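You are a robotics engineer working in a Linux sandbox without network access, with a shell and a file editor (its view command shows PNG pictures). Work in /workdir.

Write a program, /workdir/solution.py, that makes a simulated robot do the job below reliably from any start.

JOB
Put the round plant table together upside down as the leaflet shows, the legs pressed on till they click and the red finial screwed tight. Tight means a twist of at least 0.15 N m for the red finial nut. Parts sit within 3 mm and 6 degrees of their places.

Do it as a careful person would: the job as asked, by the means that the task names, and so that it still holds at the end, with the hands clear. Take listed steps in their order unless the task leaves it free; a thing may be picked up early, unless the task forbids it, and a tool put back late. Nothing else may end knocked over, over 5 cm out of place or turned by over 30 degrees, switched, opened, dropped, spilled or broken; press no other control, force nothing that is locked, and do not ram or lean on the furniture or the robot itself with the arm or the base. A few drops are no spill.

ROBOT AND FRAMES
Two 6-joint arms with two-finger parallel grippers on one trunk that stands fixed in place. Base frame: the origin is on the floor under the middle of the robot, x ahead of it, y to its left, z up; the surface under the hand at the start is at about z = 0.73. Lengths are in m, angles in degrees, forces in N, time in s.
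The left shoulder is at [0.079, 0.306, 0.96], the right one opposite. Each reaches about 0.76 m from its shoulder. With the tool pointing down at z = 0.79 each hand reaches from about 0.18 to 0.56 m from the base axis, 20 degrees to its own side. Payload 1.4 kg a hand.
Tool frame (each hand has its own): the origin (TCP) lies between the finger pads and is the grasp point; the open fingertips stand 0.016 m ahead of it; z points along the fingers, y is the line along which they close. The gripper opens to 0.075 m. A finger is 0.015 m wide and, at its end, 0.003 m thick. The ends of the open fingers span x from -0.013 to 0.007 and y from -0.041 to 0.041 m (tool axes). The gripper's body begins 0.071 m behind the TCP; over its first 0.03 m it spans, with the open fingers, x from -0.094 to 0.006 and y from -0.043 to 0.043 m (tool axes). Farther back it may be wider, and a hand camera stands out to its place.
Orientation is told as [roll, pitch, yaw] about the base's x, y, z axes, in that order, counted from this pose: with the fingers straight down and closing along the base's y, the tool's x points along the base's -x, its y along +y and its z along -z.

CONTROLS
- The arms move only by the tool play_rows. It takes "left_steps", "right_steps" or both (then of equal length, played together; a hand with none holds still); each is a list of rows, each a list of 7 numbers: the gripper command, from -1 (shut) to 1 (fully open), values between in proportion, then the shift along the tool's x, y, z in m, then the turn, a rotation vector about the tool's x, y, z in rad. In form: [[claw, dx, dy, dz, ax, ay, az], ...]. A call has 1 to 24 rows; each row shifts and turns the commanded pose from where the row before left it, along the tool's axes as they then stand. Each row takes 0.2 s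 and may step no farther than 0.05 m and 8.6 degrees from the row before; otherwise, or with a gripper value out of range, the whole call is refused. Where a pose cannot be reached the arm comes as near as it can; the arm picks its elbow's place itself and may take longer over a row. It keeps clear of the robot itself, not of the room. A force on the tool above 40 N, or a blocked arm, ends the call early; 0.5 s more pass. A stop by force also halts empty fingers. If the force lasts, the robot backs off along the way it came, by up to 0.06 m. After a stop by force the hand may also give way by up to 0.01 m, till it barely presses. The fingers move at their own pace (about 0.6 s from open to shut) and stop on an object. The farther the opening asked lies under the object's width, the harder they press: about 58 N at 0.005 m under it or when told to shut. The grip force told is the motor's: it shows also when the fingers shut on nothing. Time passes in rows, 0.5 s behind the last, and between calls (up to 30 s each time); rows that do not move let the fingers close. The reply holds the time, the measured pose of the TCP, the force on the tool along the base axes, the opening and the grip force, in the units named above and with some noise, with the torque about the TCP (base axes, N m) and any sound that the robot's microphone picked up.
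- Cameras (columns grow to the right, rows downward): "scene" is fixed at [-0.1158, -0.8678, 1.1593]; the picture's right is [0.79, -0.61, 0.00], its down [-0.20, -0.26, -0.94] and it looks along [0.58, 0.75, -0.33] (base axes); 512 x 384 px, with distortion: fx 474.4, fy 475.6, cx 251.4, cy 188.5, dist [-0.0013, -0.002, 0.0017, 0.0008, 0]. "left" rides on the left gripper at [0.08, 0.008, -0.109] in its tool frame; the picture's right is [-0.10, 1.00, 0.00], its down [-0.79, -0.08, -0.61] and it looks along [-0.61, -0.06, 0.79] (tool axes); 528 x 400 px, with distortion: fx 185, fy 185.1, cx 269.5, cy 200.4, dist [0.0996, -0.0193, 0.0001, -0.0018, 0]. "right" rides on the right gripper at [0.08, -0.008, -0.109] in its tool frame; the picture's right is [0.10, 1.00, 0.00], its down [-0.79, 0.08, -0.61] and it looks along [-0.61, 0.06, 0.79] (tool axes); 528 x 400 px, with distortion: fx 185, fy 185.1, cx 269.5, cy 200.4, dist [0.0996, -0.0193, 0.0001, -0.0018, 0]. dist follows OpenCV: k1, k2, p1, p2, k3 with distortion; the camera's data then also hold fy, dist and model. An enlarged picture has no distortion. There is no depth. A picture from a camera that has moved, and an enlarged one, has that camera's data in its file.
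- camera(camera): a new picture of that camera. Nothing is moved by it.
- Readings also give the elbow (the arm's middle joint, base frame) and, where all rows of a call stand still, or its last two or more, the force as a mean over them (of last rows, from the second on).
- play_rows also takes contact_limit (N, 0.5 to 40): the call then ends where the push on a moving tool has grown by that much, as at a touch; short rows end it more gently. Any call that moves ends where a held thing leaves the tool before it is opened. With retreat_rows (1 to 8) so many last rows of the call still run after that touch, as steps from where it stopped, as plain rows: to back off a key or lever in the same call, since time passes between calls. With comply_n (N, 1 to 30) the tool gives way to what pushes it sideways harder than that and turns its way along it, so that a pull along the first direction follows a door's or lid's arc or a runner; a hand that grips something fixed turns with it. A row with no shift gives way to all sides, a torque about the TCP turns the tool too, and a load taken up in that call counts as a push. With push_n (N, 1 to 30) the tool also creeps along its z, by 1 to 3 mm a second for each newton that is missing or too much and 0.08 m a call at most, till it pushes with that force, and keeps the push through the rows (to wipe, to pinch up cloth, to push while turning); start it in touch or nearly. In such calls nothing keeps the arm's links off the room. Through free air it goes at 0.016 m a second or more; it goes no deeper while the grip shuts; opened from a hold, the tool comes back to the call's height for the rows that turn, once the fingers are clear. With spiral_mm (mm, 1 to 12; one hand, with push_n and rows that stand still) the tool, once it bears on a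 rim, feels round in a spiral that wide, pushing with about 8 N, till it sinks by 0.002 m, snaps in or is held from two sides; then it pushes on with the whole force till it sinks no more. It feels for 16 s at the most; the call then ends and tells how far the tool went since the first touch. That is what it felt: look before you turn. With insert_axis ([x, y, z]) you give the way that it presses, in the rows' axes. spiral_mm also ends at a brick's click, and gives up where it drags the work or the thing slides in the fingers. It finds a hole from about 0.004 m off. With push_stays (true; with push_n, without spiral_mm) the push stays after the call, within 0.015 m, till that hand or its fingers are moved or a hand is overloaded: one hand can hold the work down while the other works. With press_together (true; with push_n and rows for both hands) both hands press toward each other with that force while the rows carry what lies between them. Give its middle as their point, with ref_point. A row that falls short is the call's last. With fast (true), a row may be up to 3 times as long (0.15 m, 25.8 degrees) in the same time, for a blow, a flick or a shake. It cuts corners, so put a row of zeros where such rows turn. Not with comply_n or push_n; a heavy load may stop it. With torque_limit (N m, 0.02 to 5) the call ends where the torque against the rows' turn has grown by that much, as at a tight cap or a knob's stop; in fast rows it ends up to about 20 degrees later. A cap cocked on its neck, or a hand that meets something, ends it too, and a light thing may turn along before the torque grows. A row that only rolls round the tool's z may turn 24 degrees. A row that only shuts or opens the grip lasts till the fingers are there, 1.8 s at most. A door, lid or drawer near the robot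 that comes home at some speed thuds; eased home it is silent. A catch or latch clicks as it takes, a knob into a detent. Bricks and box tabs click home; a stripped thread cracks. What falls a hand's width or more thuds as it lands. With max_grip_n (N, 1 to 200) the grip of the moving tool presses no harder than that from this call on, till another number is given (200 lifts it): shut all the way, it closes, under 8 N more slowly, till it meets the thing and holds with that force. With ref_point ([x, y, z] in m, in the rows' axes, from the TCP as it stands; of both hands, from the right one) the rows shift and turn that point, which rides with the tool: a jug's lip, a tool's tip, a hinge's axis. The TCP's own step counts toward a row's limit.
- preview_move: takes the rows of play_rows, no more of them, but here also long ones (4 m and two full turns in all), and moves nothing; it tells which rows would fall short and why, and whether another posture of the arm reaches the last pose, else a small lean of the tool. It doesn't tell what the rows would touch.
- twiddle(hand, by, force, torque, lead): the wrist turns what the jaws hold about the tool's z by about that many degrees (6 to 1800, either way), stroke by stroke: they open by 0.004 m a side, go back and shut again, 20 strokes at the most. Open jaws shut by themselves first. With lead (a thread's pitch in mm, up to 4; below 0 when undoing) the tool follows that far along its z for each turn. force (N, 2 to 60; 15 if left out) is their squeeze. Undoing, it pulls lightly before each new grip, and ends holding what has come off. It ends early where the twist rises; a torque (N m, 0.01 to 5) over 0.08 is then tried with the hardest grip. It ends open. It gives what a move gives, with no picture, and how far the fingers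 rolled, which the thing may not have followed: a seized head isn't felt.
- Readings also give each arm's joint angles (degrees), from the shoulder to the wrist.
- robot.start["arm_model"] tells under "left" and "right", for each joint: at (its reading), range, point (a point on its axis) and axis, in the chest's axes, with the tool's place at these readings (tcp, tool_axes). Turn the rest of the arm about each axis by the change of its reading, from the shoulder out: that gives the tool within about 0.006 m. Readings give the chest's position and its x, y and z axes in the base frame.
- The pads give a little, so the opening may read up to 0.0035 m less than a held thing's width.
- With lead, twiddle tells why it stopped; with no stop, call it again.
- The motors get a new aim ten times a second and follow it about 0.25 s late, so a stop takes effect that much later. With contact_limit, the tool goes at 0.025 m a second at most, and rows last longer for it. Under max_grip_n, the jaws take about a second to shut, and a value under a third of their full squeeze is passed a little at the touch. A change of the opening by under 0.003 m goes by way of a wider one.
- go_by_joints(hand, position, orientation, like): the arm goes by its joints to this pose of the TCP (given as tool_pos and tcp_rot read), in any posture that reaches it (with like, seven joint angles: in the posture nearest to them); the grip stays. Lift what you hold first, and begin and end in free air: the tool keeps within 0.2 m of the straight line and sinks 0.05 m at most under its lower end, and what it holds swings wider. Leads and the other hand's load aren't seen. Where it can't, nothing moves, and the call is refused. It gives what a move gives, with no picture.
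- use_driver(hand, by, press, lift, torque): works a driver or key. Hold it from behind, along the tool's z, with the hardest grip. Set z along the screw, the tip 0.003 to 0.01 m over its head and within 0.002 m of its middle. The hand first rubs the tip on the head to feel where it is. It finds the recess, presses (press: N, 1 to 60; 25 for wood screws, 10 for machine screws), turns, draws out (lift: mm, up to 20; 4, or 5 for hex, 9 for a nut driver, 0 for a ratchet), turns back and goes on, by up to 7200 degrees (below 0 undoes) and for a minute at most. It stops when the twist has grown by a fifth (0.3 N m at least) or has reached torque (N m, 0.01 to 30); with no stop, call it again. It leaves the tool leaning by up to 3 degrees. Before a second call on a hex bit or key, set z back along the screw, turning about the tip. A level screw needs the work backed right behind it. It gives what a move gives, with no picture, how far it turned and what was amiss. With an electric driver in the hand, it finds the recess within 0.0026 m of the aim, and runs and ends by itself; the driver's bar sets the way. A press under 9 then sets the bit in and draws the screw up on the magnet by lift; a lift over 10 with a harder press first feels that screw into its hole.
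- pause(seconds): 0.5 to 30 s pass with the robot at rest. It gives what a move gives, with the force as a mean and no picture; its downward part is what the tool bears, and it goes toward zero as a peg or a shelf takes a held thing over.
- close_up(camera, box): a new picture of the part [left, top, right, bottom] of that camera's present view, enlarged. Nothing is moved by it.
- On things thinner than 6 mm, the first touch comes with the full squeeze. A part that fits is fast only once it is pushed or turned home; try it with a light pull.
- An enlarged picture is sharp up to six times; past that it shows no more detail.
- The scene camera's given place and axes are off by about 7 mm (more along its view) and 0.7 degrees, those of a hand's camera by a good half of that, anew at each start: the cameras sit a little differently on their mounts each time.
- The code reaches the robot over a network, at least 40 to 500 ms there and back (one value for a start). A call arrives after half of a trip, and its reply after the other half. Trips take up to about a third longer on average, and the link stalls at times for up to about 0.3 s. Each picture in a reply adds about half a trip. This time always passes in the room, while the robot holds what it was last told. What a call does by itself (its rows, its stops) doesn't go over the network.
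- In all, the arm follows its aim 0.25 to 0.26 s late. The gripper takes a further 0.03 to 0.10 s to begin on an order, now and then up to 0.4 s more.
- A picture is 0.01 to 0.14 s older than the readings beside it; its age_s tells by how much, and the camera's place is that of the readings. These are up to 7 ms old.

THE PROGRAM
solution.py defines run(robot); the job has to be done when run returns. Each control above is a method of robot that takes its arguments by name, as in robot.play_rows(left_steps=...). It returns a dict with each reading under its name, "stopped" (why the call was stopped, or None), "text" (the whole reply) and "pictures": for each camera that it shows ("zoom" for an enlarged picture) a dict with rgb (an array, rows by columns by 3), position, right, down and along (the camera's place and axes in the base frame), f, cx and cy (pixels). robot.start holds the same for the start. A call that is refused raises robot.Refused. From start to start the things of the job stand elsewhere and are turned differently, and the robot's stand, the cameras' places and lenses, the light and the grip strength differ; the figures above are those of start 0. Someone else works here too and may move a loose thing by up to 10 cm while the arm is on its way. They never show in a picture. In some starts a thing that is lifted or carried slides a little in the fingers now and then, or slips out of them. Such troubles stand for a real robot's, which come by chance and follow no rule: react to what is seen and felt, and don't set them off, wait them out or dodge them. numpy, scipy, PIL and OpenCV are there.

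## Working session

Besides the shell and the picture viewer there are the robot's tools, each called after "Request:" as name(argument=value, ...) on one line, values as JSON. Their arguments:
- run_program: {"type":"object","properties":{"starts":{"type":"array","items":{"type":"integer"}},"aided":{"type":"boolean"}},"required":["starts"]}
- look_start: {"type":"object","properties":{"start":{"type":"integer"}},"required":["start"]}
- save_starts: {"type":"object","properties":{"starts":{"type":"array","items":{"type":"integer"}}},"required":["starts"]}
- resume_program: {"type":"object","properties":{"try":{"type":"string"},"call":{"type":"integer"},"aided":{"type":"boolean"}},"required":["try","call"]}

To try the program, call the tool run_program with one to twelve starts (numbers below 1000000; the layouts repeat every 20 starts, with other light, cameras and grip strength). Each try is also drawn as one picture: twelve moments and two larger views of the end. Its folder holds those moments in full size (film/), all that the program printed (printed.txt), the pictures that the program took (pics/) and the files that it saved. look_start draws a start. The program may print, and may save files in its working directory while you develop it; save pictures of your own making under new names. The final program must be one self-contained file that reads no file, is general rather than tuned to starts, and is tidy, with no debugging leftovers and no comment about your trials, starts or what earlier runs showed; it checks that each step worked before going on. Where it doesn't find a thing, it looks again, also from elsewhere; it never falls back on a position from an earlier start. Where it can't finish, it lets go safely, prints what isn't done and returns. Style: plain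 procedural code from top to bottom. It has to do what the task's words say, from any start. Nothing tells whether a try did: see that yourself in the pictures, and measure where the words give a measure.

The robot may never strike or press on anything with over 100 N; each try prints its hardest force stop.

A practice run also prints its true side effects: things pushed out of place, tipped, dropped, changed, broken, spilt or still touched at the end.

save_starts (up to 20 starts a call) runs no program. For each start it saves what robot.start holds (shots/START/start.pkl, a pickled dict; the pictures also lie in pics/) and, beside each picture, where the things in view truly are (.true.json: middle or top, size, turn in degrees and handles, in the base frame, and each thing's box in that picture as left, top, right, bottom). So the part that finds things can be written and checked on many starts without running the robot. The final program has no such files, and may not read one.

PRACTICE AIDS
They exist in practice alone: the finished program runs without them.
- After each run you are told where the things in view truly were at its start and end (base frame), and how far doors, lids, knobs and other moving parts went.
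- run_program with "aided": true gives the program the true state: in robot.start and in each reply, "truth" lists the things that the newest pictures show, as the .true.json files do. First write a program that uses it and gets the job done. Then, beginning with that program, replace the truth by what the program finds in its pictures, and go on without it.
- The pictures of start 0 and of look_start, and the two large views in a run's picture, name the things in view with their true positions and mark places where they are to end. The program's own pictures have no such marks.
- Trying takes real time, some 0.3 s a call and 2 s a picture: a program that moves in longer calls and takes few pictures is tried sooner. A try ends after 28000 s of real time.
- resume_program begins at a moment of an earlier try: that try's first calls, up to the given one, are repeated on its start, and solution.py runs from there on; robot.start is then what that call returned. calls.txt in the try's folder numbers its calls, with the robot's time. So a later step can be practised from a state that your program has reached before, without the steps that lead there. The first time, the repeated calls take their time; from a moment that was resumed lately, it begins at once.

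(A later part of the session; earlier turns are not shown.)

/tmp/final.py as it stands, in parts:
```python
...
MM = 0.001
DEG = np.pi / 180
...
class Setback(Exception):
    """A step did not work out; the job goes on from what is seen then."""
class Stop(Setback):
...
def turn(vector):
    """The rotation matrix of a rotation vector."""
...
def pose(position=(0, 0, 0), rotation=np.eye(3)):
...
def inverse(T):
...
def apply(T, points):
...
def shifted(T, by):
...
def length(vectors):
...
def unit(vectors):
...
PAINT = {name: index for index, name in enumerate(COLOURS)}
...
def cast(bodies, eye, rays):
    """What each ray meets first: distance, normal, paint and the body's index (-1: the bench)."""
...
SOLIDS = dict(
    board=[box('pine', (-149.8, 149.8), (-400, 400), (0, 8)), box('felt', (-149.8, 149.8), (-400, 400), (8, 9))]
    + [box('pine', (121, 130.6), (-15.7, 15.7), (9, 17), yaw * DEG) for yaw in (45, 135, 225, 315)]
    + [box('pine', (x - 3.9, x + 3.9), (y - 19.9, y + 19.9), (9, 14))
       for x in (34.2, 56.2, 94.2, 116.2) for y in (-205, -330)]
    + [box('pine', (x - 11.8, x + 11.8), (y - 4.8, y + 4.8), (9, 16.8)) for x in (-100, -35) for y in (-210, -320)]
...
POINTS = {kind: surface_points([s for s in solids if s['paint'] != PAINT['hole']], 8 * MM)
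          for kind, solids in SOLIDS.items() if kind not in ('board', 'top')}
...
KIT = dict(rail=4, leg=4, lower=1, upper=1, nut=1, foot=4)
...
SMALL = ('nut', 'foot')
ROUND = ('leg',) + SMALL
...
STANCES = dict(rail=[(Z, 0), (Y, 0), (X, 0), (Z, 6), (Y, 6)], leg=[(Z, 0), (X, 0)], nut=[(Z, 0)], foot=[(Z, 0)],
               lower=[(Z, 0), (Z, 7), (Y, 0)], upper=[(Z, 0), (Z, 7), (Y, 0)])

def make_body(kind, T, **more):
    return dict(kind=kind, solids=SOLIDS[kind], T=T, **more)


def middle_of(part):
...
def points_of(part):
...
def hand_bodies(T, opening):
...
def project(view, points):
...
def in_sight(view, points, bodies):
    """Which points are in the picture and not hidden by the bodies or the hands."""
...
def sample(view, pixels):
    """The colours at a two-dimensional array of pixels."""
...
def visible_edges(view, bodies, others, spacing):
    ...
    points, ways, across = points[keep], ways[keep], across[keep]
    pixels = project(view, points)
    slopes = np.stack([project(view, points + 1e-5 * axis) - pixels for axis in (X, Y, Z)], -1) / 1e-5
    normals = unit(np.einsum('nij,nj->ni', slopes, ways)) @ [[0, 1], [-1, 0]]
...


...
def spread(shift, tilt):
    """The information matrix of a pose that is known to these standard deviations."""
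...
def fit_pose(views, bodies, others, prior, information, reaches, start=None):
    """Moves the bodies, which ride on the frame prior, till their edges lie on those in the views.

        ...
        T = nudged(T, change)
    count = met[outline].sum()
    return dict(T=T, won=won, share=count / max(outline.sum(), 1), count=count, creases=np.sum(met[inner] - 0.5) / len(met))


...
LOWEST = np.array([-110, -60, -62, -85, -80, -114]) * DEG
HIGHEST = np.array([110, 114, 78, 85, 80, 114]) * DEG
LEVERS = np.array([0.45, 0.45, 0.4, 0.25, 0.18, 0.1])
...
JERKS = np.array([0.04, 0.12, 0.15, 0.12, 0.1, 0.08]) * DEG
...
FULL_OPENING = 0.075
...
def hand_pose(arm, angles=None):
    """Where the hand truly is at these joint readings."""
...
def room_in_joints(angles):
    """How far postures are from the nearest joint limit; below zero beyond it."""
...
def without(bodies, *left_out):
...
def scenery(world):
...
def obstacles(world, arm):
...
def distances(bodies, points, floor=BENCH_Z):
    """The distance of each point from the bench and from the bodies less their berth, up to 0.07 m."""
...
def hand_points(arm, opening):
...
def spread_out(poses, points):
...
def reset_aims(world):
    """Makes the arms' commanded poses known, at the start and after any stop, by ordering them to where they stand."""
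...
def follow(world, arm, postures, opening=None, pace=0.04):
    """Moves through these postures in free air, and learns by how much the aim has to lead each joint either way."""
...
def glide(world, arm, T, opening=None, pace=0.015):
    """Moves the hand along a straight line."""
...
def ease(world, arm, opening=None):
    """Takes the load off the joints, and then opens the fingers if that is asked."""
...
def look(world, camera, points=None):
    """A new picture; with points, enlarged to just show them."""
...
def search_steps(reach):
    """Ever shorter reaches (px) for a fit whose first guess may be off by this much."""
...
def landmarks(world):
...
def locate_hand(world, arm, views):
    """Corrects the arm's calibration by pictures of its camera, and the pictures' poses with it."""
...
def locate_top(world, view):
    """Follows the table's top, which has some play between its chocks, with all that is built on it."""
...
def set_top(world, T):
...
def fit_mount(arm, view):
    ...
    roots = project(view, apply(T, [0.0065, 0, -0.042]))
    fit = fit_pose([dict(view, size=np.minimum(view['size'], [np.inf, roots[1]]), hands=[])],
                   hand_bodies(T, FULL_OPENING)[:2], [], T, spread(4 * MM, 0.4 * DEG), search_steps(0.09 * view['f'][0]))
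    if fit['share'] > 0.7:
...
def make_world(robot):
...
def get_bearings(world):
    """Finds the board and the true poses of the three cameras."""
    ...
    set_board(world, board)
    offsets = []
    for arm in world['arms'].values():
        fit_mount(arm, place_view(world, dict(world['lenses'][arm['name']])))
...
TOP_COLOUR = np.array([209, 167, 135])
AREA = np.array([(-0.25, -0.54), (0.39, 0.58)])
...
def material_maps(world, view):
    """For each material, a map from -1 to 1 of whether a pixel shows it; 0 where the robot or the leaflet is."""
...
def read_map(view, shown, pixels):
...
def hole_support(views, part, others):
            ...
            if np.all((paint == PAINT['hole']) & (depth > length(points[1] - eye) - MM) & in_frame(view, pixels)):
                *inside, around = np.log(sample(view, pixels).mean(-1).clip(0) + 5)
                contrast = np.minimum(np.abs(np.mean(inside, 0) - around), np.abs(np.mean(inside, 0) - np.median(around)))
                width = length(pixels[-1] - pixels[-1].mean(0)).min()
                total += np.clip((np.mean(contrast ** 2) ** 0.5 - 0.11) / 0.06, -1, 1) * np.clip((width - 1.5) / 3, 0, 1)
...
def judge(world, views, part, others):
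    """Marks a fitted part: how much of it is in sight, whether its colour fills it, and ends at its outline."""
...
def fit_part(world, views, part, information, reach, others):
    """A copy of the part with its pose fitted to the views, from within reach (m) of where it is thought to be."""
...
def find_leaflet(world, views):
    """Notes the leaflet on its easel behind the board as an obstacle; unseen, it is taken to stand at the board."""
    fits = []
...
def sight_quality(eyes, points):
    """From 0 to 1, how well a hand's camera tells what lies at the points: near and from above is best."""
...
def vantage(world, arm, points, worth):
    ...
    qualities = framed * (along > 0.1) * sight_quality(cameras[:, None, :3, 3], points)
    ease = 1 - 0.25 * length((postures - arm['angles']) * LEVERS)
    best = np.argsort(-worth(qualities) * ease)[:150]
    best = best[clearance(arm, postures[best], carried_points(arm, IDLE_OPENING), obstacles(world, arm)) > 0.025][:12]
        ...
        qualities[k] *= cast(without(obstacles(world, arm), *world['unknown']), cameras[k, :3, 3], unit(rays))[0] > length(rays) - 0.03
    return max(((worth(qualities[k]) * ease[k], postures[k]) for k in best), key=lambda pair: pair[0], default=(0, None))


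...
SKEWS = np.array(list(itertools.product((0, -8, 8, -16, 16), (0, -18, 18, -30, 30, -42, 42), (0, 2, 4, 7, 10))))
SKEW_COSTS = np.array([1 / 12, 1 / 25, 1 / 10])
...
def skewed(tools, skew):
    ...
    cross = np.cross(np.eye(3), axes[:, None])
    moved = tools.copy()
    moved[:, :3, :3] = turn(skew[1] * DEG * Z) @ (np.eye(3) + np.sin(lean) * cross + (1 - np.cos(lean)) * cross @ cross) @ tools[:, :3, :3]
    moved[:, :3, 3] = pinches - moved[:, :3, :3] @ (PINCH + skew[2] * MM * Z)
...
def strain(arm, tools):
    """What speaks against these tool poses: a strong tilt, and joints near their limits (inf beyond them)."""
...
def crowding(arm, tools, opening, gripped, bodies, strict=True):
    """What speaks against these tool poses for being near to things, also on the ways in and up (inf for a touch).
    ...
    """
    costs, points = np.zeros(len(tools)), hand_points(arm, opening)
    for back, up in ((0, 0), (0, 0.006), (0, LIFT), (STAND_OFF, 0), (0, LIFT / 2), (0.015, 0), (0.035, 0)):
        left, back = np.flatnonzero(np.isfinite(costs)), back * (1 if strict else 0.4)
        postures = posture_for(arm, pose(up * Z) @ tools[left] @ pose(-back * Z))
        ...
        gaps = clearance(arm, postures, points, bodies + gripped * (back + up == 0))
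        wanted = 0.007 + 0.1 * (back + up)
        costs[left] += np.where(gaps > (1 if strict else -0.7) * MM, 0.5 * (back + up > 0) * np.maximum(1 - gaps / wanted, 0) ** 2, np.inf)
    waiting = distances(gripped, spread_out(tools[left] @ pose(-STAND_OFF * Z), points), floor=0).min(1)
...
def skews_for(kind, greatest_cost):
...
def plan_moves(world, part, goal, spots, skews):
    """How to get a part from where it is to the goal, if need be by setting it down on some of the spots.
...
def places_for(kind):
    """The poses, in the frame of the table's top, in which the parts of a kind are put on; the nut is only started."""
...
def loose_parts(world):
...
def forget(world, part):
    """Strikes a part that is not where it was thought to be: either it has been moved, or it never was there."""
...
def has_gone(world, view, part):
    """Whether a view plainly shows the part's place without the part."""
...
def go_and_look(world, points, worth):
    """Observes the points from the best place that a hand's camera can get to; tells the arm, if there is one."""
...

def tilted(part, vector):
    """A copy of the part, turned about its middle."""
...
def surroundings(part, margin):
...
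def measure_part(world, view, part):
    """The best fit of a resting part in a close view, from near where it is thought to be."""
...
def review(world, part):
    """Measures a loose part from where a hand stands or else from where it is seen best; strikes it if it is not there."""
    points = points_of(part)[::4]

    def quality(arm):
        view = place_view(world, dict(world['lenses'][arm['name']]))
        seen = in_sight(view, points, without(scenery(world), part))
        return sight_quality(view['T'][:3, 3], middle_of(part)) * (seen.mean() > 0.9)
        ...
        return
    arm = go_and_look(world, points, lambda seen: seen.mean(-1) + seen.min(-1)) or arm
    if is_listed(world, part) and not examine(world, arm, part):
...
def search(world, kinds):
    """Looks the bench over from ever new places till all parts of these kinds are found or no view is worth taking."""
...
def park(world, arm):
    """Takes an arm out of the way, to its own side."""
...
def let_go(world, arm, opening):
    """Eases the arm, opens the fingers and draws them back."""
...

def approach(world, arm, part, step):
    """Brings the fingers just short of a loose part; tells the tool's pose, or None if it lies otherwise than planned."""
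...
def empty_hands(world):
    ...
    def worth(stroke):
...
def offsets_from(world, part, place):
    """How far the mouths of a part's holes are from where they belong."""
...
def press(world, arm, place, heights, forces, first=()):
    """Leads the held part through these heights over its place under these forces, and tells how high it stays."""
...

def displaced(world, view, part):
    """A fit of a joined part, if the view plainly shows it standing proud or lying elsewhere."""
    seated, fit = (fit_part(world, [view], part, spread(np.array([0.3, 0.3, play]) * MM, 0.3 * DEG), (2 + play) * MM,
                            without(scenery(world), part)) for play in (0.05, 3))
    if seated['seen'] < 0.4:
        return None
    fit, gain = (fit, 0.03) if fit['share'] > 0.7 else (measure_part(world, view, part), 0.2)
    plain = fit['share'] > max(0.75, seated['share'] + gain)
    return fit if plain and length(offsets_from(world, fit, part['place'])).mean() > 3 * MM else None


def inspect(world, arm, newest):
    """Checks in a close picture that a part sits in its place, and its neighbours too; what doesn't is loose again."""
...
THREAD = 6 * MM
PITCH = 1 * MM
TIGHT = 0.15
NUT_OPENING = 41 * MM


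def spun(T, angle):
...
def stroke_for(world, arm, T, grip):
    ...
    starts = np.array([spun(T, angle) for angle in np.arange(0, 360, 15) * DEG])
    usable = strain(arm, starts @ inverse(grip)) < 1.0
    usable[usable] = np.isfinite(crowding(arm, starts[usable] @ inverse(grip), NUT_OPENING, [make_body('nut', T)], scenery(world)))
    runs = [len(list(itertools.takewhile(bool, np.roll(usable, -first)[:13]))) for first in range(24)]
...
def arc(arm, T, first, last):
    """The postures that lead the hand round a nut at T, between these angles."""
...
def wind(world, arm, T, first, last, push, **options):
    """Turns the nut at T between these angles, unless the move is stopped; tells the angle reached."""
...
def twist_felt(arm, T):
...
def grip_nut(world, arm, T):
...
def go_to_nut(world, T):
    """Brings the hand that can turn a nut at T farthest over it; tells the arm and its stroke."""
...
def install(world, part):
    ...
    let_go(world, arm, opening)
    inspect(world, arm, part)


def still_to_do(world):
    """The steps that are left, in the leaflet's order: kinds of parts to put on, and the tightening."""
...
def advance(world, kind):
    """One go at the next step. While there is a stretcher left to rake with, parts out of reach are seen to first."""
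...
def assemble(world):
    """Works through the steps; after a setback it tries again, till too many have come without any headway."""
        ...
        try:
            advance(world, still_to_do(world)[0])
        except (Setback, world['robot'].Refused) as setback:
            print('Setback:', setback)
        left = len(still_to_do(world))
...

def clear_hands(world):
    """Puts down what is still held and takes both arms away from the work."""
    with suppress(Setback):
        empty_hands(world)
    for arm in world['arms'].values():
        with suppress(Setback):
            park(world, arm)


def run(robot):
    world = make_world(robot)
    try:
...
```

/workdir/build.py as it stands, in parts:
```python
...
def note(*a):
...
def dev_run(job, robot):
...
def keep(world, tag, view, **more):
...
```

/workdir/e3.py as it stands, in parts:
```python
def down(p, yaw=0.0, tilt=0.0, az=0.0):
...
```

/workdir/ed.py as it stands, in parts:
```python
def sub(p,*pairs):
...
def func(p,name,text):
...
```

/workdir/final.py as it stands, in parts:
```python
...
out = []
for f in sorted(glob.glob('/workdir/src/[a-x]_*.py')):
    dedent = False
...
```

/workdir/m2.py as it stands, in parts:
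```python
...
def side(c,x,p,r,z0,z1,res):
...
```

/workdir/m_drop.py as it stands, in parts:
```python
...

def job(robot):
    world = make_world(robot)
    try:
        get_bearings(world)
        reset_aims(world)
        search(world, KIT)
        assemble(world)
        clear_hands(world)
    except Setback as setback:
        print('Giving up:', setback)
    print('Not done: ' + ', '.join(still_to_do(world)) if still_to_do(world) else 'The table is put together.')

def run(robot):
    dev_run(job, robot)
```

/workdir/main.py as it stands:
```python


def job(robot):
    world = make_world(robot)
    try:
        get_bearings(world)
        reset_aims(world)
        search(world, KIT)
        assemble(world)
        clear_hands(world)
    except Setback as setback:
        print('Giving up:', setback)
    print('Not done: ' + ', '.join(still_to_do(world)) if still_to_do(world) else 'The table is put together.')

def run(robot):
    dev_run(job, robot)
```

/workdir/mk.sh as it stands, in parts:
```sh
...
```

```bash
cd /workdir && cat > /tmp/e.py <<'E'
from ed import *
import re,glob
for f in glob.glob('/workdir/src/*.py')+['/workdir/m_drop.py']:
    s=open(f).read();open(f,'w').write(re.sub(r'\breach\(arm','reaching(arm',s))
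sub('f_find.py',("    ease = 1 - 0.25 *","    nearness = 1 - 0.25 *"),("-worth(qualities) * ease)","-worth(qualities) * nearness)"),
("""    return max(((worth(qualities[k]) * ease[k], postures[k]) for k in best), key=lambda pair: pair[0], default=(0, None))
""","""    offers = [(worth(qualities[k]) * nearness[k], postures[k]) for k in best]
    return max(offers, key=lambda offer: offer[0], default=(0, None))
"""),
('''"""Notes the leaflet on its easel behind the board as an obstacle; unseen, it is taken to stand at the board."""''',
 '''"""Notes the leaflet on its easel as an obstacle; if it is not seen, the arms keep off the board's far side."""'''))
func('i_work.py','displaced','''def displaced(world, view, part):
    """A fit of a joined part, if the view plainly shows it standing proud or lying elsewhere."""
    seated, fit = (fit_part(world, [view], part, spread(np.array([0.3, 0.3, slack]) * MM, 0.3 * DEG), (2 + slack) * MM,
                            without(scenery(world), part)) for slack in (0.05, 3))
    note('confirm', part['kind'], list(offsets_from(world, fit, part['place'])), seated['share'], fit['share'], seated['seen'])  # DEV
    if seated['seen'] < 0.4:
        return None
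    fit, gain = (fit, 0.03) if fit['share'] > 0.7 else (measure_part(world, view, part), 0.2)
    plain = fit['share'] > max(0.75, seated['share'] + gain)
    return fit if plain and length(offsets_from(world, fit, part['place'])).mean() > 3 * MM else None
''')
func('i_work.py','inspect','''def inspect(world, parts, arm=None):
    """Checks in a close picture that joined parts and the rails next to them sit; what doesn't is loose again."""
    for _ in range(3):
        arm = arm or look_closely(world, np.vstack([points_of(part) for part in parts]))
        if not arm:
            continue
        view = look(world, arm['name'], np.vstack([surroundings(part, 0.05) for part in parts]))
        if locate_hand(world, arm, [view]):
            break
        arm = None
    else:
        raise Setback('there is no good view of the %s in its place' % parts[0]['kind'])
    locate_top(world, view)
    rails = [rail for rail in without(landmarks(world), *parts)
             if rail['kind'] == 'rail' and distances(parts, points_of(rail)).min() < 0.01]
    for part in [part for part in parts if 'clicked' not in part] + rails:
        fit = displaced(world, view, part)
        keep(world, 'confirm', view, part=dict(part), best=fit or dict(part)) if fit or part is parts[0] else None  # DEV
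        if fit:
            print('The %s is not in its place.' % part['kind'])
            part.update(fit)
            del part['place']
        elif has_gone(world, view, part):
            forget(world, part)
''')
func('i_work.py','tighten','''def screw_down(world, arm, nut, start, span):
    """Turns the nut in strokes and, once it binds, in small steps till the twist is well past tight; tells the twist."""
    glide(world, arm, pose(nut['T'][:3, 3], start) @ inverse(arm['grip']))
    # While the nut runs free, the twist that is felt is only the friction of the thread and of the joints.
    running, rises, angle, binds = nut.setdefault('running', [0.1]), [], 0, False
    while nut.setdefault('turned', 0) < 1.5 * 2 * np.pi * THREAD / PITCH:
        T = pose(nut['T'][:3, 3], start)
        if angle > span - 4 * DEG:
            ease(world, arm, NUT_OPENING)
            follow(world, arm, arc(arm, shifted(T, 2 * MM * Z), angle, 0), pace=0.045)
            angle = 0
        if arm['claw'] > -1:
            grip_nut(world, arm, T)
        before = angle
        if binds:
            # Bearing down keeps the table from turning along.
            angle = wind(world, arm, T, angle, angle + 4 * DEG, 7)
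            rises.append(twist_felt(arm, T) - np.median(running))
            binds = len(rises) < 3 or max(rises[-3:]) > TIGHT / 2
        else:
            angle = wind(world, arm, T, angle, span, 4, torque_limit=0.25)
            running, rises = running + [twist_felt(arm, T)] * int(angle == span), []
            binds = angle != span
        note('wind', angle / DEG, twist_felt(arm, T), inverse(T) @ hand_pose(arm) @ arm['grip'])  # DEV
        nut.update(turned=nut['turned'] + max(angle - before, 4 * DEG), running=running)
        nut['place'] = shifted(NUT_DOWN, max(THREAD - PITCH * nut['turned'] / (2 * np.pi), 0) * Z)
        set_top(world, world['top']['T'])
        if len(rises) > 8 or sum(rises[-2:]) / 2 > 1.5 * TIGHT:
            break
    note('rises', rises)  # DEV
    return sum(rises[-2:]) / 2


def tighten(world, nut):
    """Screws the started nut tight, and checks in a picture that it is all the way down."""
    arm, start, span = go_to_nut(world, world['top']['T'] @ NUT_DOWN)
    twist = screw_down(world, arm, nut, start, span)
    let_go(world, arm, NUT_OPENING)
    view = look(world, arm['name'], surroundings(nut, 0.04))
    locate_hand(world, arm, [view])
    locate_top(world, view)
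    fit = fit_part(world, [view], nut, spread((0.5 * MM, 0.5 * MM, 2 * MM), DEG), 0.004, without(scenery(world), nut))
    note('final tight', twist, nut['turned'] / DEG, offsets_from(world, fit, NUT_DOWN)[0], fit['share'])  # DEV
    keep(world, 'confirm', view, part=dict(nut), best=fit)  # DEV
    if twist < TIGHT or offsets_from(world, fit, NUT_DOWN)[0, 2] > 2 * MM:
        raise Setback('the nut is not down and tight')
    nut['tight'] = True
''')
sub('i_work.py',("NUT_OPENING = 41 * MM\n","NUT_OPENING = 41 * MM\nNUT_DOWN = shifted(places_for('nut')[0], -THREAD * Z)\n"),
("""    inspect(world, arm, part)
""","""    inspect(world, [part], arm)
    if not still_to_do(world):
        inspect(world, [foot for foot in world['parts'] if foot['kind'] == 'foot'])
"""),
("""def approach(world""",'''def release_hands(world):
    """Opens fingers that a setback has left shut on something which they are not to carry."""
    for arm in world['arms'].values():
        if not arm['held'] and arm['claw'] == -1 and arm['opening'] > 4 * MM:
            let_go(world, arm, arm['opening'] + 0.014)


def approach(world'''),
("""            advance(world, still_to_do(world)[0])
        except (Setback, world['robot'].Refused) as setback:
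""","""            release_hands(world)
            advance(world, still_to_do(world)[0])
        except (Setback, world['robot'].Refused, np.linalg.LinAlgError) as setback:
"""))
func('i_work.py','clear_hands','''def clear_hands(world):
    """Puts down what is still held and takes both arms away from the work; tells if that has worked."""
    for _ in range(4):
        with suppress(Setback, world['robot'].Refused):
            release_hands(world)
            empty_hands(world)
            for arm in sorted(world['arms'].values(), key=lambda arm: arm['side'] * -arm['angles'][0]):
                park(world, arm)
            return True
    return False
''')
sub('h_watch.py',('''def tilted(part, vector):''','''def look_closely(world, points):
    return go_and_look(world, points[::4], lambda seen: seen.mean(-1) + seen.min(-1))


def tilted(part, vector):'''),
("""    points = points_of(part)[::4]

    def quality(arm):""","""    def quality(arm):"""),
("seen = in_sight(view, points, without(scenery(world), part))","seen = in_sight(view, points_of(part)[::4], without(scenery(world), part))"),
("arm = go_and_look(world, points, lambda seen: seen.mean(-1) + seen.min(-1)) or arm","arm = look_closely(world, points_of(part)) or arm"))
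job='''def job(robot):
    world = make_world(robot)
    try:
        get_bearings(world)
    except Setback as setback:
        print('Nothing is done:', setback)
        return
    reset_aims(world)
    search(world, KIT)
    assemble(world)
    left = still_to_do(world) + ([] if clear_hands(world) else ['clearing the hands'])
    print('Not done: ' + ', '.join(left) if left else 'The table is put together.')

def run(robot):
    dev_run(job, robot)
'''
for f in ('main.py','m_drop.py'):
    s=open('/workdir/'+f).read();open('/workdir/'+f,'w').write(s[:s.index('def job(')]+job)
E
PYTHONPATH=/workdir python3 /tmp/e.py; python3 final.py /tmp/final.py; echo; grep -v '# DEV' src/[a-x]_*.py | awk -F: '{f=$1; sub(/^[^:]*:/,""); if (length($0)>120) print substr(f,5,1) ":" $0}'
```

```text
unused globals: ['TENON_SPAN', 'finger']
duplicates: set()
2360 lines; over 120: 44 max 140
note( 0; keep( 0; DEV 0; pickle 0; truth 0; open( 0; 
c:    Returns that frame's new pose T, the information won, and the share and number of outline points that met a real edge.
c:    return dict(T=T, won=won, share=count / max(outline.sum(), 1), count=count, creases=np.sum(met[inner] - 0.5) / len(met))
d:        samples += (random.normal(size=(count, 6)) * [0.6, 1, 1, 0.5, 0.3, 0.3] - [0, 0.8, 0.5, 0, 0, 0]) * scatter / LEVERS
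d:        lead = np.where(np.abs(goal - start) > 0.02 * DEG, np.where(goal > start, arm['leads'][1], arm['leads'][0]), lead)
d:        tried = way * lead > np.minimum(way * arm['leads'][row] - 0.01 * DEG, np.where(way * arm['moved'] > 0.1 * DEG, 0, 1))
d:        move = min(moves, key=lambda move: np.sum((now - rates @ move) ** 2) + np.sum((rates * JERKS * (move != 0)) ** 2))
e:        if fit['share'] > (np.interp(sway / DEG, (0.6, 1.5), (0.58, 0.74)) if fit['count'] > 40 else 0.8) and fit['count'] > 14:
e:                   hand_bodies(T, FULL_OPENING)[:2], [], T, spread(4 * MM, 0.4 * DEG), search_steps(0.09 * view['f'][0]))
e:            fit_mount(arm, look(world, arm['name'], apply(hand_pose(arm), [(0.007, -0.06, -0.04), (0.007, 0.06, -0.04), (0.01, 0, 0.02)])))
e:    views = [view for view in views if view['camera'] == 'scene' or locate_hand(world, world['arms'][view['camera']], [view])]
f:# brightness, of red over green and of green over blue, where the table's top has TOP_COLOUR; the last number is the scatter.
f:        beyond = np.any(np.abs(apply(inverse(world['board']['T']), lands)[..., :2] - AREA.mean(0)) > np.ptp(AREA, axis=0) / 2, -1)
f:    shown = [read_map(view, cv2.dilate(shown, np.ones((3, 3))), project(view, middles)) for view, shown in zip(views, maps)]
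f:            pixels, (depth, _, paint, _) = project(view, points), cast([part] + others + view['hands'], eye, unit(points[1] - eye))
f:                contrast = np.minimum(np.abs(np.mean(inside, 0) - around), np.abs(np.mean(inside, 0) - np.median(around)))
f:                total += np.clip((np.mean(contrast ** 2) ** 0.5 - 0.11) / 0.06, -1, 1) * np.clip((width - 1.5) / 3, 0, 1)
f:        filled.append(read_map(view, material_maps(world, view)[material], project(view, inner[in_sight(view, inner, others)])))
f:    return judge(world, views, make_body(part['kind'], fit['T'] @ inverse(centre), share=fit['share'], count=fit['count'],
f:    under = [dict(body, solids=[solid for solid in body['solids'] if solid['paint'] != PAINT['dowel']]) for body in others
f:             if body.get('kind') in ('board', 'top') or body.get('kind') in KIT and middle_of(body)[2] < middle[2] - 6 * MM]
f:    low, high, height = cv2.erode(ground / MM, np.ones((5, 5))), cv2.dilate(ground / MM, np.ones((3, 3))), middle[2] / MM
f:    """Fits a part as it is guessed, and once more after letting it come to rest; the first fit has to be plainly better."""
f:    framed = (np.abs(right) < along) & (down > -0.8 * along) & (down < np.clip(np.abs(right) - 0.4 * along, -0.2 * along, 0.2 * along))
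f:        qualities[k] *= cast(without(obstacles(world, arm), *world['unknown']), cameras[k, :3, 3], unit(rays))[0] > length(rays) - 0.03
g:    moved[:, :3, :3] = turn(skew[1] * DEG * Z) @ (np.eye(3) + np.sin(lean) * cross + (1 - np.cos(lean)) * cross @ cross) @ tools[:, :3, :3]
g:    likely = (tools[:, 2, 2] < -0.2) & (np.abs(tools[:, 2, 1]) < 0.55) & (length(tools[:, :2, 3] - arm['base'][:2]) < 0.77)
g:    costs[likely] = np.where(room > 2 * DEG, 0.8 * (1 + tools[likely, 2, 2]) + np.maximum(1 - room / (16 * DEG), 0) ** 2, np.inf)
g:        costs[left] += np.interp(room_in_joints(postures) / DEG, (1 if strict else -0.3, 12), (6 * (back + up), 0), np.inf)
g:        costs[left] += np.where(gaps > (1 if strict else -0.7) * MM, 0.5 * (back + up > 0) * np.maximum(1 - gaps / wanted, 0) ** 2, np.inf)
g:    poses = world['board']['T'] @ poses[np.all(np.abs(spread_out(poses, POINTS[kind])[..., :2]) < (0.135, 0.385), (1, 2))]
g:    usable = (np.abs(SKEWS) @ SKEW_COSTS <= greatest_cost * (kind != 'leg')) & ((SKEWS[:, 1] == 0) | (kind not in ROUND))
g:        aside, ends = (widths[left, None, None] / 2 + 6 * MM) * tools[left, None, :3, 1], spread_out(tools[left], tips[:2])
g:        costs = rough_costs(world, arm, dict(part, T=T), tools, widths[chosen].repeat(variants.shape[1]), bodies * int(station >= count))
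g:        best = min(best, plan_moves(world, part, goal, spots, skews_for(part['kind'], skew_cost)), key=lambda plan: plan[0])
g:    free = [T for T in places_for(part['kind']) if all(length(apply(T, mouths[0]) - apply(place, mouths)).min() > 0.005 for place in taken)]
h:    found = [make_body(kind, T) for stance in STANCES[kind] for T in propose_poses([view], [shown], grid, kind, stance)[:1]]
h:    """Measures a loose part from where a hand stands or else from where it is seen best; strikes it if it is not there."""
h:                known = np.maximum(known, in_sight(view, cells, scenery(world)) * sight_quality(view['T'][:3, 3], cells))
i:    """Brings the fingers just short of a loose part; tells the tool's pose, or None if it lies otherwise than planned."""
i:    return press(world, arm, place, entry - np.array([5, 6]) * MM, np.array([0, 0, 0, 0, 0, -1])[:, None] * Z, dip + dip[-1:])
i:    usable[usable] = np.isfinite(crowding(arm, starts[usable] @ inverse(grip), NUT_OPENING, [make_body('nut', T)], scenery(world)))
i:    arm, grip, T, span = max(offers, key=lambda offer: offer[3] - offer[1][2, 2] - length(hand_pose(offer[0])[:3, 3] - T[:3, 3]))
i:    """Turns the nut in strokes and, once it binds, in small steps till the twist is well past tight; tells the twist."""
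i:    return [part for part in loose_parts(world) if part['kind'] in SMALL and length(way_to_arm(world, part)) > GRIP_RANGE]
```

```bash
cd /workdir && grep -h REFUSED runs/0[12]?_*/notes.txt | cut -d' ' -f3- | cut -c1-130 | sort | uniq -c | head -5; cat > /tmp/e.py <<'E'
from ed import *
sub('c_vision.py',
("Returns that frame's new pose T, the information won, and the share and number of outline points that met a real edge.","Returns that frame's new pose T, the information won, and the share and number of outline points that were met."),
("""    count = met[outline].sum()
    return dict(T=T, won=won, share=count / max(outline.sum(), 1), count=count, creases=np.sum(met[inner] - 0.5) / len(met))""",
"""    count, creases = met[outline].sum(), np.sum(met[inner] - 0.5) / len(met)
    return dict(T=T, won=won, share=count / max(outline.sum(), 1), count=count, creases=creases)"""))
sub('d_arm.py',
("""        samples += (random.normal(size=(count, 6)) * [0.6, 1, 1, 0.5, 0.3, 0.3] - [0, 0.8, 0.5, 0, 0, 0]) * scatter / LEVERS
        nodes = np.vstack([ends, samples.clip(LOWEST, HIGHEST)])""",
"""        detours = random.normal(size=(count, 6)) * [0.6, 1, 1, 0.5, 0.3, 0.3] - [0, 0.8, 0.5, 0, 0, 0]
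        nodes = np.vstack([ends, (samples + detours * scatter / LEVERS).clip(LOWEST, HIGHEST)])"""),
("""        lead = np.where(np.abs(goal - start) > 0.02 * DEG, np.where(goal > start, arm['leads'][1], arm['leads'][0]), lead)""",
"""        lead = np.select([goal < start - 0.02 * DEG, goal > start + 0.02 * DEG], arm['leads'], lead)"""),
("""        tried = way * lead > np.minimum(way * arm['leads'][row] - 0.01 * DEG, np.where(way * arm['moved'] > 0.1 * DEG, 0, 1))
        arm['leads'][row] += 0.5 * tried * (lead - arm['leads'][row])""",
"""        trailed = (way * arm['moved'] > 0.1 * DEG) & (way * lead > 0)
        stuck = way * (lead - arm['leads'][row]) > -0.01 * DEG
        arm['leads'][row] += 0.5 * (trailed | stuck) * (lead - arm['leads'][row])"""),
("""        move = min(moves, key=lambda move: np.sum((now - rates @ move) ** 2) + np.sum((rates * JERKS * (move != 0)) ** 2))
        follow(world, arm, [arm['angles'] + move])""",
"""        misses = [np.sum((now - rates @ move) ** 2) + np.sum((rates * JERKS * (move != 0)) ** 2) for move in moves]
        follow(world, arm, [arm['angles'] + moves[np.argmin(misses)]])"""))
sub('e_look.py',
("""        if fit['share'] > (np.interp(sway / DEG, (0.6, 1.5), (0.58, 0.74)) if fit['count'] > 40 else 0.8) and fit['count'] > 14:""",
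"""        needed = np.interp(sway / DEG, (0.6, 1.5), (0.58, 0.74)) if fit['count'] > 40 else 0.8
        if fit['share'] > needed and fit['count'] > 14:"""),
("""    fit = fit_pose([dict(view, size=np.minimum(view['size'], [np.inf, roots[1]]), hands=[])],
                   hand_bodies(T, FULL_OPENING)[:2], [], T, spread(4 * MM, 0.4 * DEG), search_steps(0.09 * view['f'][0]))""",
"""    cropped = dict(view, size=np.minimum(view['size'], [np.inf, roots[1]]), hands=[])
    fit = fit_pose([cropped], hand_bodies(T, FULL_OPENING)[:2], [], T, spread(4 * MM, 0.4 * DEG),
                   search_steps(0.09 * view['f'][0]))"""),
("""    offsets = []
    for arm""","""    offsets, fingers = [], np.array([(7, -60, -40), (7, 60, -40), (10, 0, 20)]) * MM
    for arm"""),
("[(0.007, -0.06, -0.04), (0.007, 0.06, -0.04), (0.01, 0, 0.02)]","fingers"),
("""    views = [view for view in views if view['camera'] == 'scene' or locate_hand""","""    views = [view for view in views
             if view['camera'] == 'scene' or locate_hand"""))
sub('f_find.py',
("""# brightness, of red over green and of green over blue, where the table's top has TOP_COLOUR; the last number is the scatter.""",
"""# brightness, of red over green and of green over blue, where the table's top has TOP_COLOUR; last comes the scatter."""),
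("""        beyond = np.any(np.abs(apply(inverse(world['board']['T']), lands)[..., :2] - AREA.mean(0)) > np.ptp(AREA, axis=0) / 2, -1)""",
"""        lands = apply(inverse(world['board']['T']), lands)[..., :2]
        beyond = np.any((lands < AREA[0]) | (lands > AREA[1]), -1)"""),
("project(view, middles)) for view, shown in zip(views, maps)]","project(view, middles))\n             for view, shown in zip(views, maps)]"),
("""            pixels, (depth, _, paint, _) = project(view, points), cast([part] + others + view['hands'], eye, unit(points[1] - eye))""",
"""            pixels = project(view, points)
            depth, _, paint, _ = cast([part] + others + view['hands'], eye, unit(points[1] - eye))"""),
("""                *inside, around = np.log(sample(view, pixels).mean(-1).clip(0) + 5)
                contrast = np.minimum(np.abs(np.mean(inside, 0) - around), np.abs(np.mean(inside, 0) - np.median(around)))
""","""                levels = np.log(sample(view, pixels).mean(-1).clip(0) + 5)
                inside, around = levels[:-1].mean(0), levels[-1]
                contrast = np.sqrt(np.minimum((inside - around) ** 2, (inside - np.median(around)) ** 2).mean())
"""),
("np.clip((np.mean(contrast ** 2) ** 0.5 - 0.11) / 0.06","np.clip((contrast - 0.11) / 0.06"),
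("""        filled.append(read_map(view, material_maps(world, view)[material], project(view, inner[in_sight(view, inner, others)])))""",
"""        pixels = project(view, inner[in_sight(view, inner, others)])
        filled.append(read_map(view, material_maps(world, view)[material], pixels))"""),
("""    return judge(world, views, make_body(part['kind'], fit['T'] @ inverse(centre), share=fit['share'], count=fit['count'],
                                         creases=fit['creases']), others)""",
"""    return judge(world, views, {**fit, **make_body(part['kind'], fit['T'] @ inverse(centre))}, others)"""),
("""    under = [dict(body, solids=[solid for solid in body['solids'] if solid['paint'] != PAINT['dowel']]) for body in others
             if body.get('kind') in ('board', 'top') or body.get('kind') in KIT and middle_of(body)[2] < middle[2] - 6 * MM]""",
"""    under = [dict(body, solids=[solid for solid in body['solids'] if solid['paint'] != PAINT['dowel']])
             for body in others if body.get('kind') in ('board', 'top')
             or body.get('kind') in KIT and middle_of(body)[2] < middle[2] - 6 * MM]"""),
("""    low, high, height = cv2.erode(ground / MM, np.ones((5, 5))), cv2.dilate(ground / MM, np.ones((3, 3))), middle[2] / MM""",
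"""    low, high = cv2.erode(ground / MM, np.ones((5, 5))), cv2.dilate(ground / MM, np.ones((3, 3)))
    height = middle[2] / MM"""),
("Fits a part as it is guessed, and once more after letting it come to rest; the first fit has to be plainly better.","Fits a part as it is guessed, and again after letting it come to rest; the first fit has to be plainly better."),
("""    framed = (np.abs(right) < along) & (down > -0.8 * along) & (down < np.clip(np.abs(right) - 0.4 * along, -0.2 * along, 0.2 * along))""",
"""    past_fingers = down < np.clip(np.abs(right) - 0.4 * along, -0.2 * along, 0.2 * along)
    framed = (np.abs(right) < along) & (down > -0.8 * along) & past_fingers"""),
("""        qualities[k] *= cast(without(obstacles(world, arm), *world['unknown']), cameras[k, :3, 3], unit(rays))[0] > length(rays) - 0.03""",
"""        depths = cast(without(obstacles(world, arm), *world['unknown']), cameras[k, :3, 3], unit(rays))[0]
        qualities[k] *= depths > length(rays) - 0.03"""))
sub('g_plan.py',
("""    moved = tools.copy()
    moved[:, :3, :3] = turn(skew[1] * DEG * Z) @ (np.eye(3) + np.sin(lean) * cross + (1 - np.cos(lean)) * cross @ cross) @ tools[:, :3, :3]""",
"""    moved, leans = tools.copy(), np.eye(3) + np.sin(lean) * cross + (1 - np.cos(lean)) * cross @ cross
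    moved[:, :3, :3] = turn(skew[1] * DEG * Z) @ leans @ tools[:, :3, :3]"""),
("""    likely = (tools[:, 2, 2] < -0.2) & (np.abs(tools[:, 2, 1]) < 0.55) & (length(tools[:, :2, 3] - arm['base'][:2]) < 0.77)""",
"""    near = length(tools[:, :2, 3] - arm['base'][:2]) < 0.77
    likely = near & (tools[:, 2, 2] < -0.2) & (np.abs(tools[:, 2, 1]) < 0.55)"""),
("""    costs[likely] = np.where(room > 2 * DEG, 0.8 * (1 + tools[likely, 2, 2]) + np.maximum(1 - room / (16 * DEG), 0) ** 2, np.inf)""",
"""    cramped = np.where(room > 2 * DEG, np.maximum(1 - room / (16 * DEG), 0) ** 2, np.inf)
    costs[likely] = 0.8 * (1 + tools[likely, 2, 2]) + cramped"""),
("""    costs, points = np.zeros(len(tools)), hand_points(arm, opening)
""","""    costs, points = np.zeros(len(tools)), hand_points(arm, opening)
    way_out, least_room, least_gap = (1, DEG, MM) if strict else (0.4, -0.3 * DEG, -0.7 * MM)
"""),
("back * (1 if strict else 0.4)","back * way_out"),
("np.interp(room_in_joints(postures) / DEG, (1 if strict else -0.3, 12), (6","np.interp(room_in_joints(postures), (least_room, 12 * DEG), (6"),
("""        wanted = 0.007 + 0.1 * (back + up)
        costs[left] += np.where(gaps > (1 if strict else -0.7) * MM, 0.5 * (back + up > 0) * np.maximum(1 - gaps / wanted, 0) ** 2, np.inf)""",
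"""        lack = np.maximum(1 - gaps / (0.007 + 0.1 * (back + up)), 0)
        costs[left] += np.where(gaps > least_gap, 0.5 * (back + up > 0) * lack ** 2, np.inf)"""),
("""    poses = world['board']['T'] @ poses[np.all(np.abs(spread_out(poses, POINTS[kind])[..., :2]) < (0.135, 0.385), (1, 2))]""",
"""    on_felt = np.all(np.abs(spread_out(poses, POINTS[kind])[..., :2]) < (0.135, 0.385), (1, 2))
    poses = world['board']['T'] @ poses[on_felt]"""),
("""    usable = (np.abs(SKEWS) @ SKEW_COSTS <= greatest_cost * (kind != 'leg')) & ((SKEWS[:, 1] == 0) | (kind not in ROUND))
    return list(SKEWS[usable])""",
"""    cheap = np.abs(SKEWS) @ SKEW_COSTS <= greatest_cost * (kind != 'leg')
    return list(SKEWS[cheap & ((SKEWS[:, 1] == 0) | (kind not in ROUND))])"""),
("""        aside, ends = (widths[left, None, None] / 2 + 6 * MM) * tools[left, None, :3, 1], spread_out(tools[left], tips[:2])""",
"""        ends = spread_out(tools[left], tips[:2])
        aside = (widths[left, None, None] / 2 + 6 * MM) * tools[left, None, :3, 1]"""),
("widths[chosen].repeat(variants.shape[1]), bodies * int","widths[chosen].repeat(variants.shape[1]),\n                            bodies * int"),
("""        best = min(best, plan_moves(world, part, goal, spots, skews_for(part['kind'], skew_cost)), key=lambda plan: plan[0])""",
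"""        plan = plan_moves(world, part, goal, spots, skews_for(part['kind'], skew_cost))
        best = plan if plan[0] < best[0] else best"""),
("""    free = [T for T in places_for(part['kind']) if all(""","""    free = [T for T in places_for(part['kind'])
            if all("""))
sub('h_watch.py',
("for stance in STANCES[kind] for T in propose_poses","for stance in STANCES[kind]\n             for T in propose_poses"),
("Measures a loose part from where a hand stands or else from where it is seen best; strikes it if it is not there.","Measures a loose part from where a hand stands or else from where it is seen best; strikes it if it is gone."),
("""                known = np.maximum(known, in_sight(view, cells, scenery(world)) * sight_quality(view['T'][:3, 3], cells))""",
"""                seen = in_sight(view, cells, scenery(world))
                known = np.maximum(known, seen * sight_quality(view['T'][:3, 3], cells))"""))
sub('i_work.py',
("tells the tool's pose, or None if it lies otherwise than planned.","tells the tool's pose, or None if it does not lie as planned."),
("""    return press(world, arm, place, entry - np.array([5, 6]) * MM, np.array([0, 0, 0, 0, 0, -1])[:, None] * Z, dip + dip[-1:])""",
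"""    return press(world, arm, place, entry - np.array([5, 6]) * MM, np.outer([0, 0, 0, 0, 0, 1], -Z), dip + dip[-1:])"""),
("""    usable = strain(arm, starts @ inverse(grip)) < 1.0
    usable[usable] = np.isfinite(crowding(arm, starts[usable] @ inverse(grip), NUT_OPENING, [make_body('nut', T)], scenery(world)))""",
"""    tools = starts @ inverse(grip)
    usable = strain(arm, tools) < 1.0
    usable[usable] = np.isfinite(crowding(arm, tools[usable], NUT_OPENING, [make_body('nut', T)], scenery(world)))"""),
("""    arm, grip, T, span = max(offers, key=lambda offer: offer[3] - offer[1][2, 2] - length(hand_pose(offer[0])[:3, 3] - T[:3, 3]))""",
"""    merits = [span - grip[2, 2] - length(hand_pose(arm)[:3, 3] - T[:3, 3]) for arm, grip, _, span in offers]
    arm, grip, T, span = offers[np.argmax(merits)]"""),
("Turns the nut in strokes and, once it binds, in small steps till the twist is well past tight; tells the twist.","Turns the nut in strokes and, once it binds, in small steps till it is well past tight; tells the twist."),
("""    return [part for part in loose_parts(world) if part['kind'] in SMALL and""","""    return [part for part in loose_parts(world)
            if part['kind'] in SMALL and"""))
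sub('b_shapes.py',("""def make_body(kind, T, **more):
    return dict(kind=kind, solids=SOLIDS[kind], T=T, **more)""","""def make_body(kind, T):
    return dict(kind=kind, solids=SOLIDS[kind], T=T)"""))
E
PYTHONPATH=/workdir python3 /tmp/e.py; python3 final.py /tmp/final.py; echo; grep -v '# DEV' src/[a-x]_*.py | awk -F: '{f=$1; sub(/^[^:]*:/,""); if (length($0)>120) print substr(f,5,1) ":" $0}'; grep -n "make_body(.*=" src/[a-x]*.py | grep -v "= make_body" | cut -c1-140; sed -i 's/out.append(make_body(k,D@pose(t\[.centre.\],R)@pose(-HALF\[k\]\*MM\*Z),tilt=tilt))/out.append(dict(make_body(k,D@pose(t["centre"],R)@pose(-HALF[k]*MM*Z)),tilt=tilt))/' dev.py; python3 -c "
import numpy as np
print(np.__version__, np.select([np.array([1,0,0],bool),np.array([0,1,0],bool)], np.array([[1.,2,3],[4,5,6]]), np.array([7.,8,9])))"
```

```text
unused globals: ['TENON_SPAN', 'finger']
duplicates: set()
2385 lines; over 120: 0 max 120
note( 0; keep( 0; DEV 0; pickle 0; truth 0; open( 0; 
2.3.5 [1. 5. 9.]
```

```bash
cd /workdir && ./mk.sh main.py
```

```text
(no output)
```

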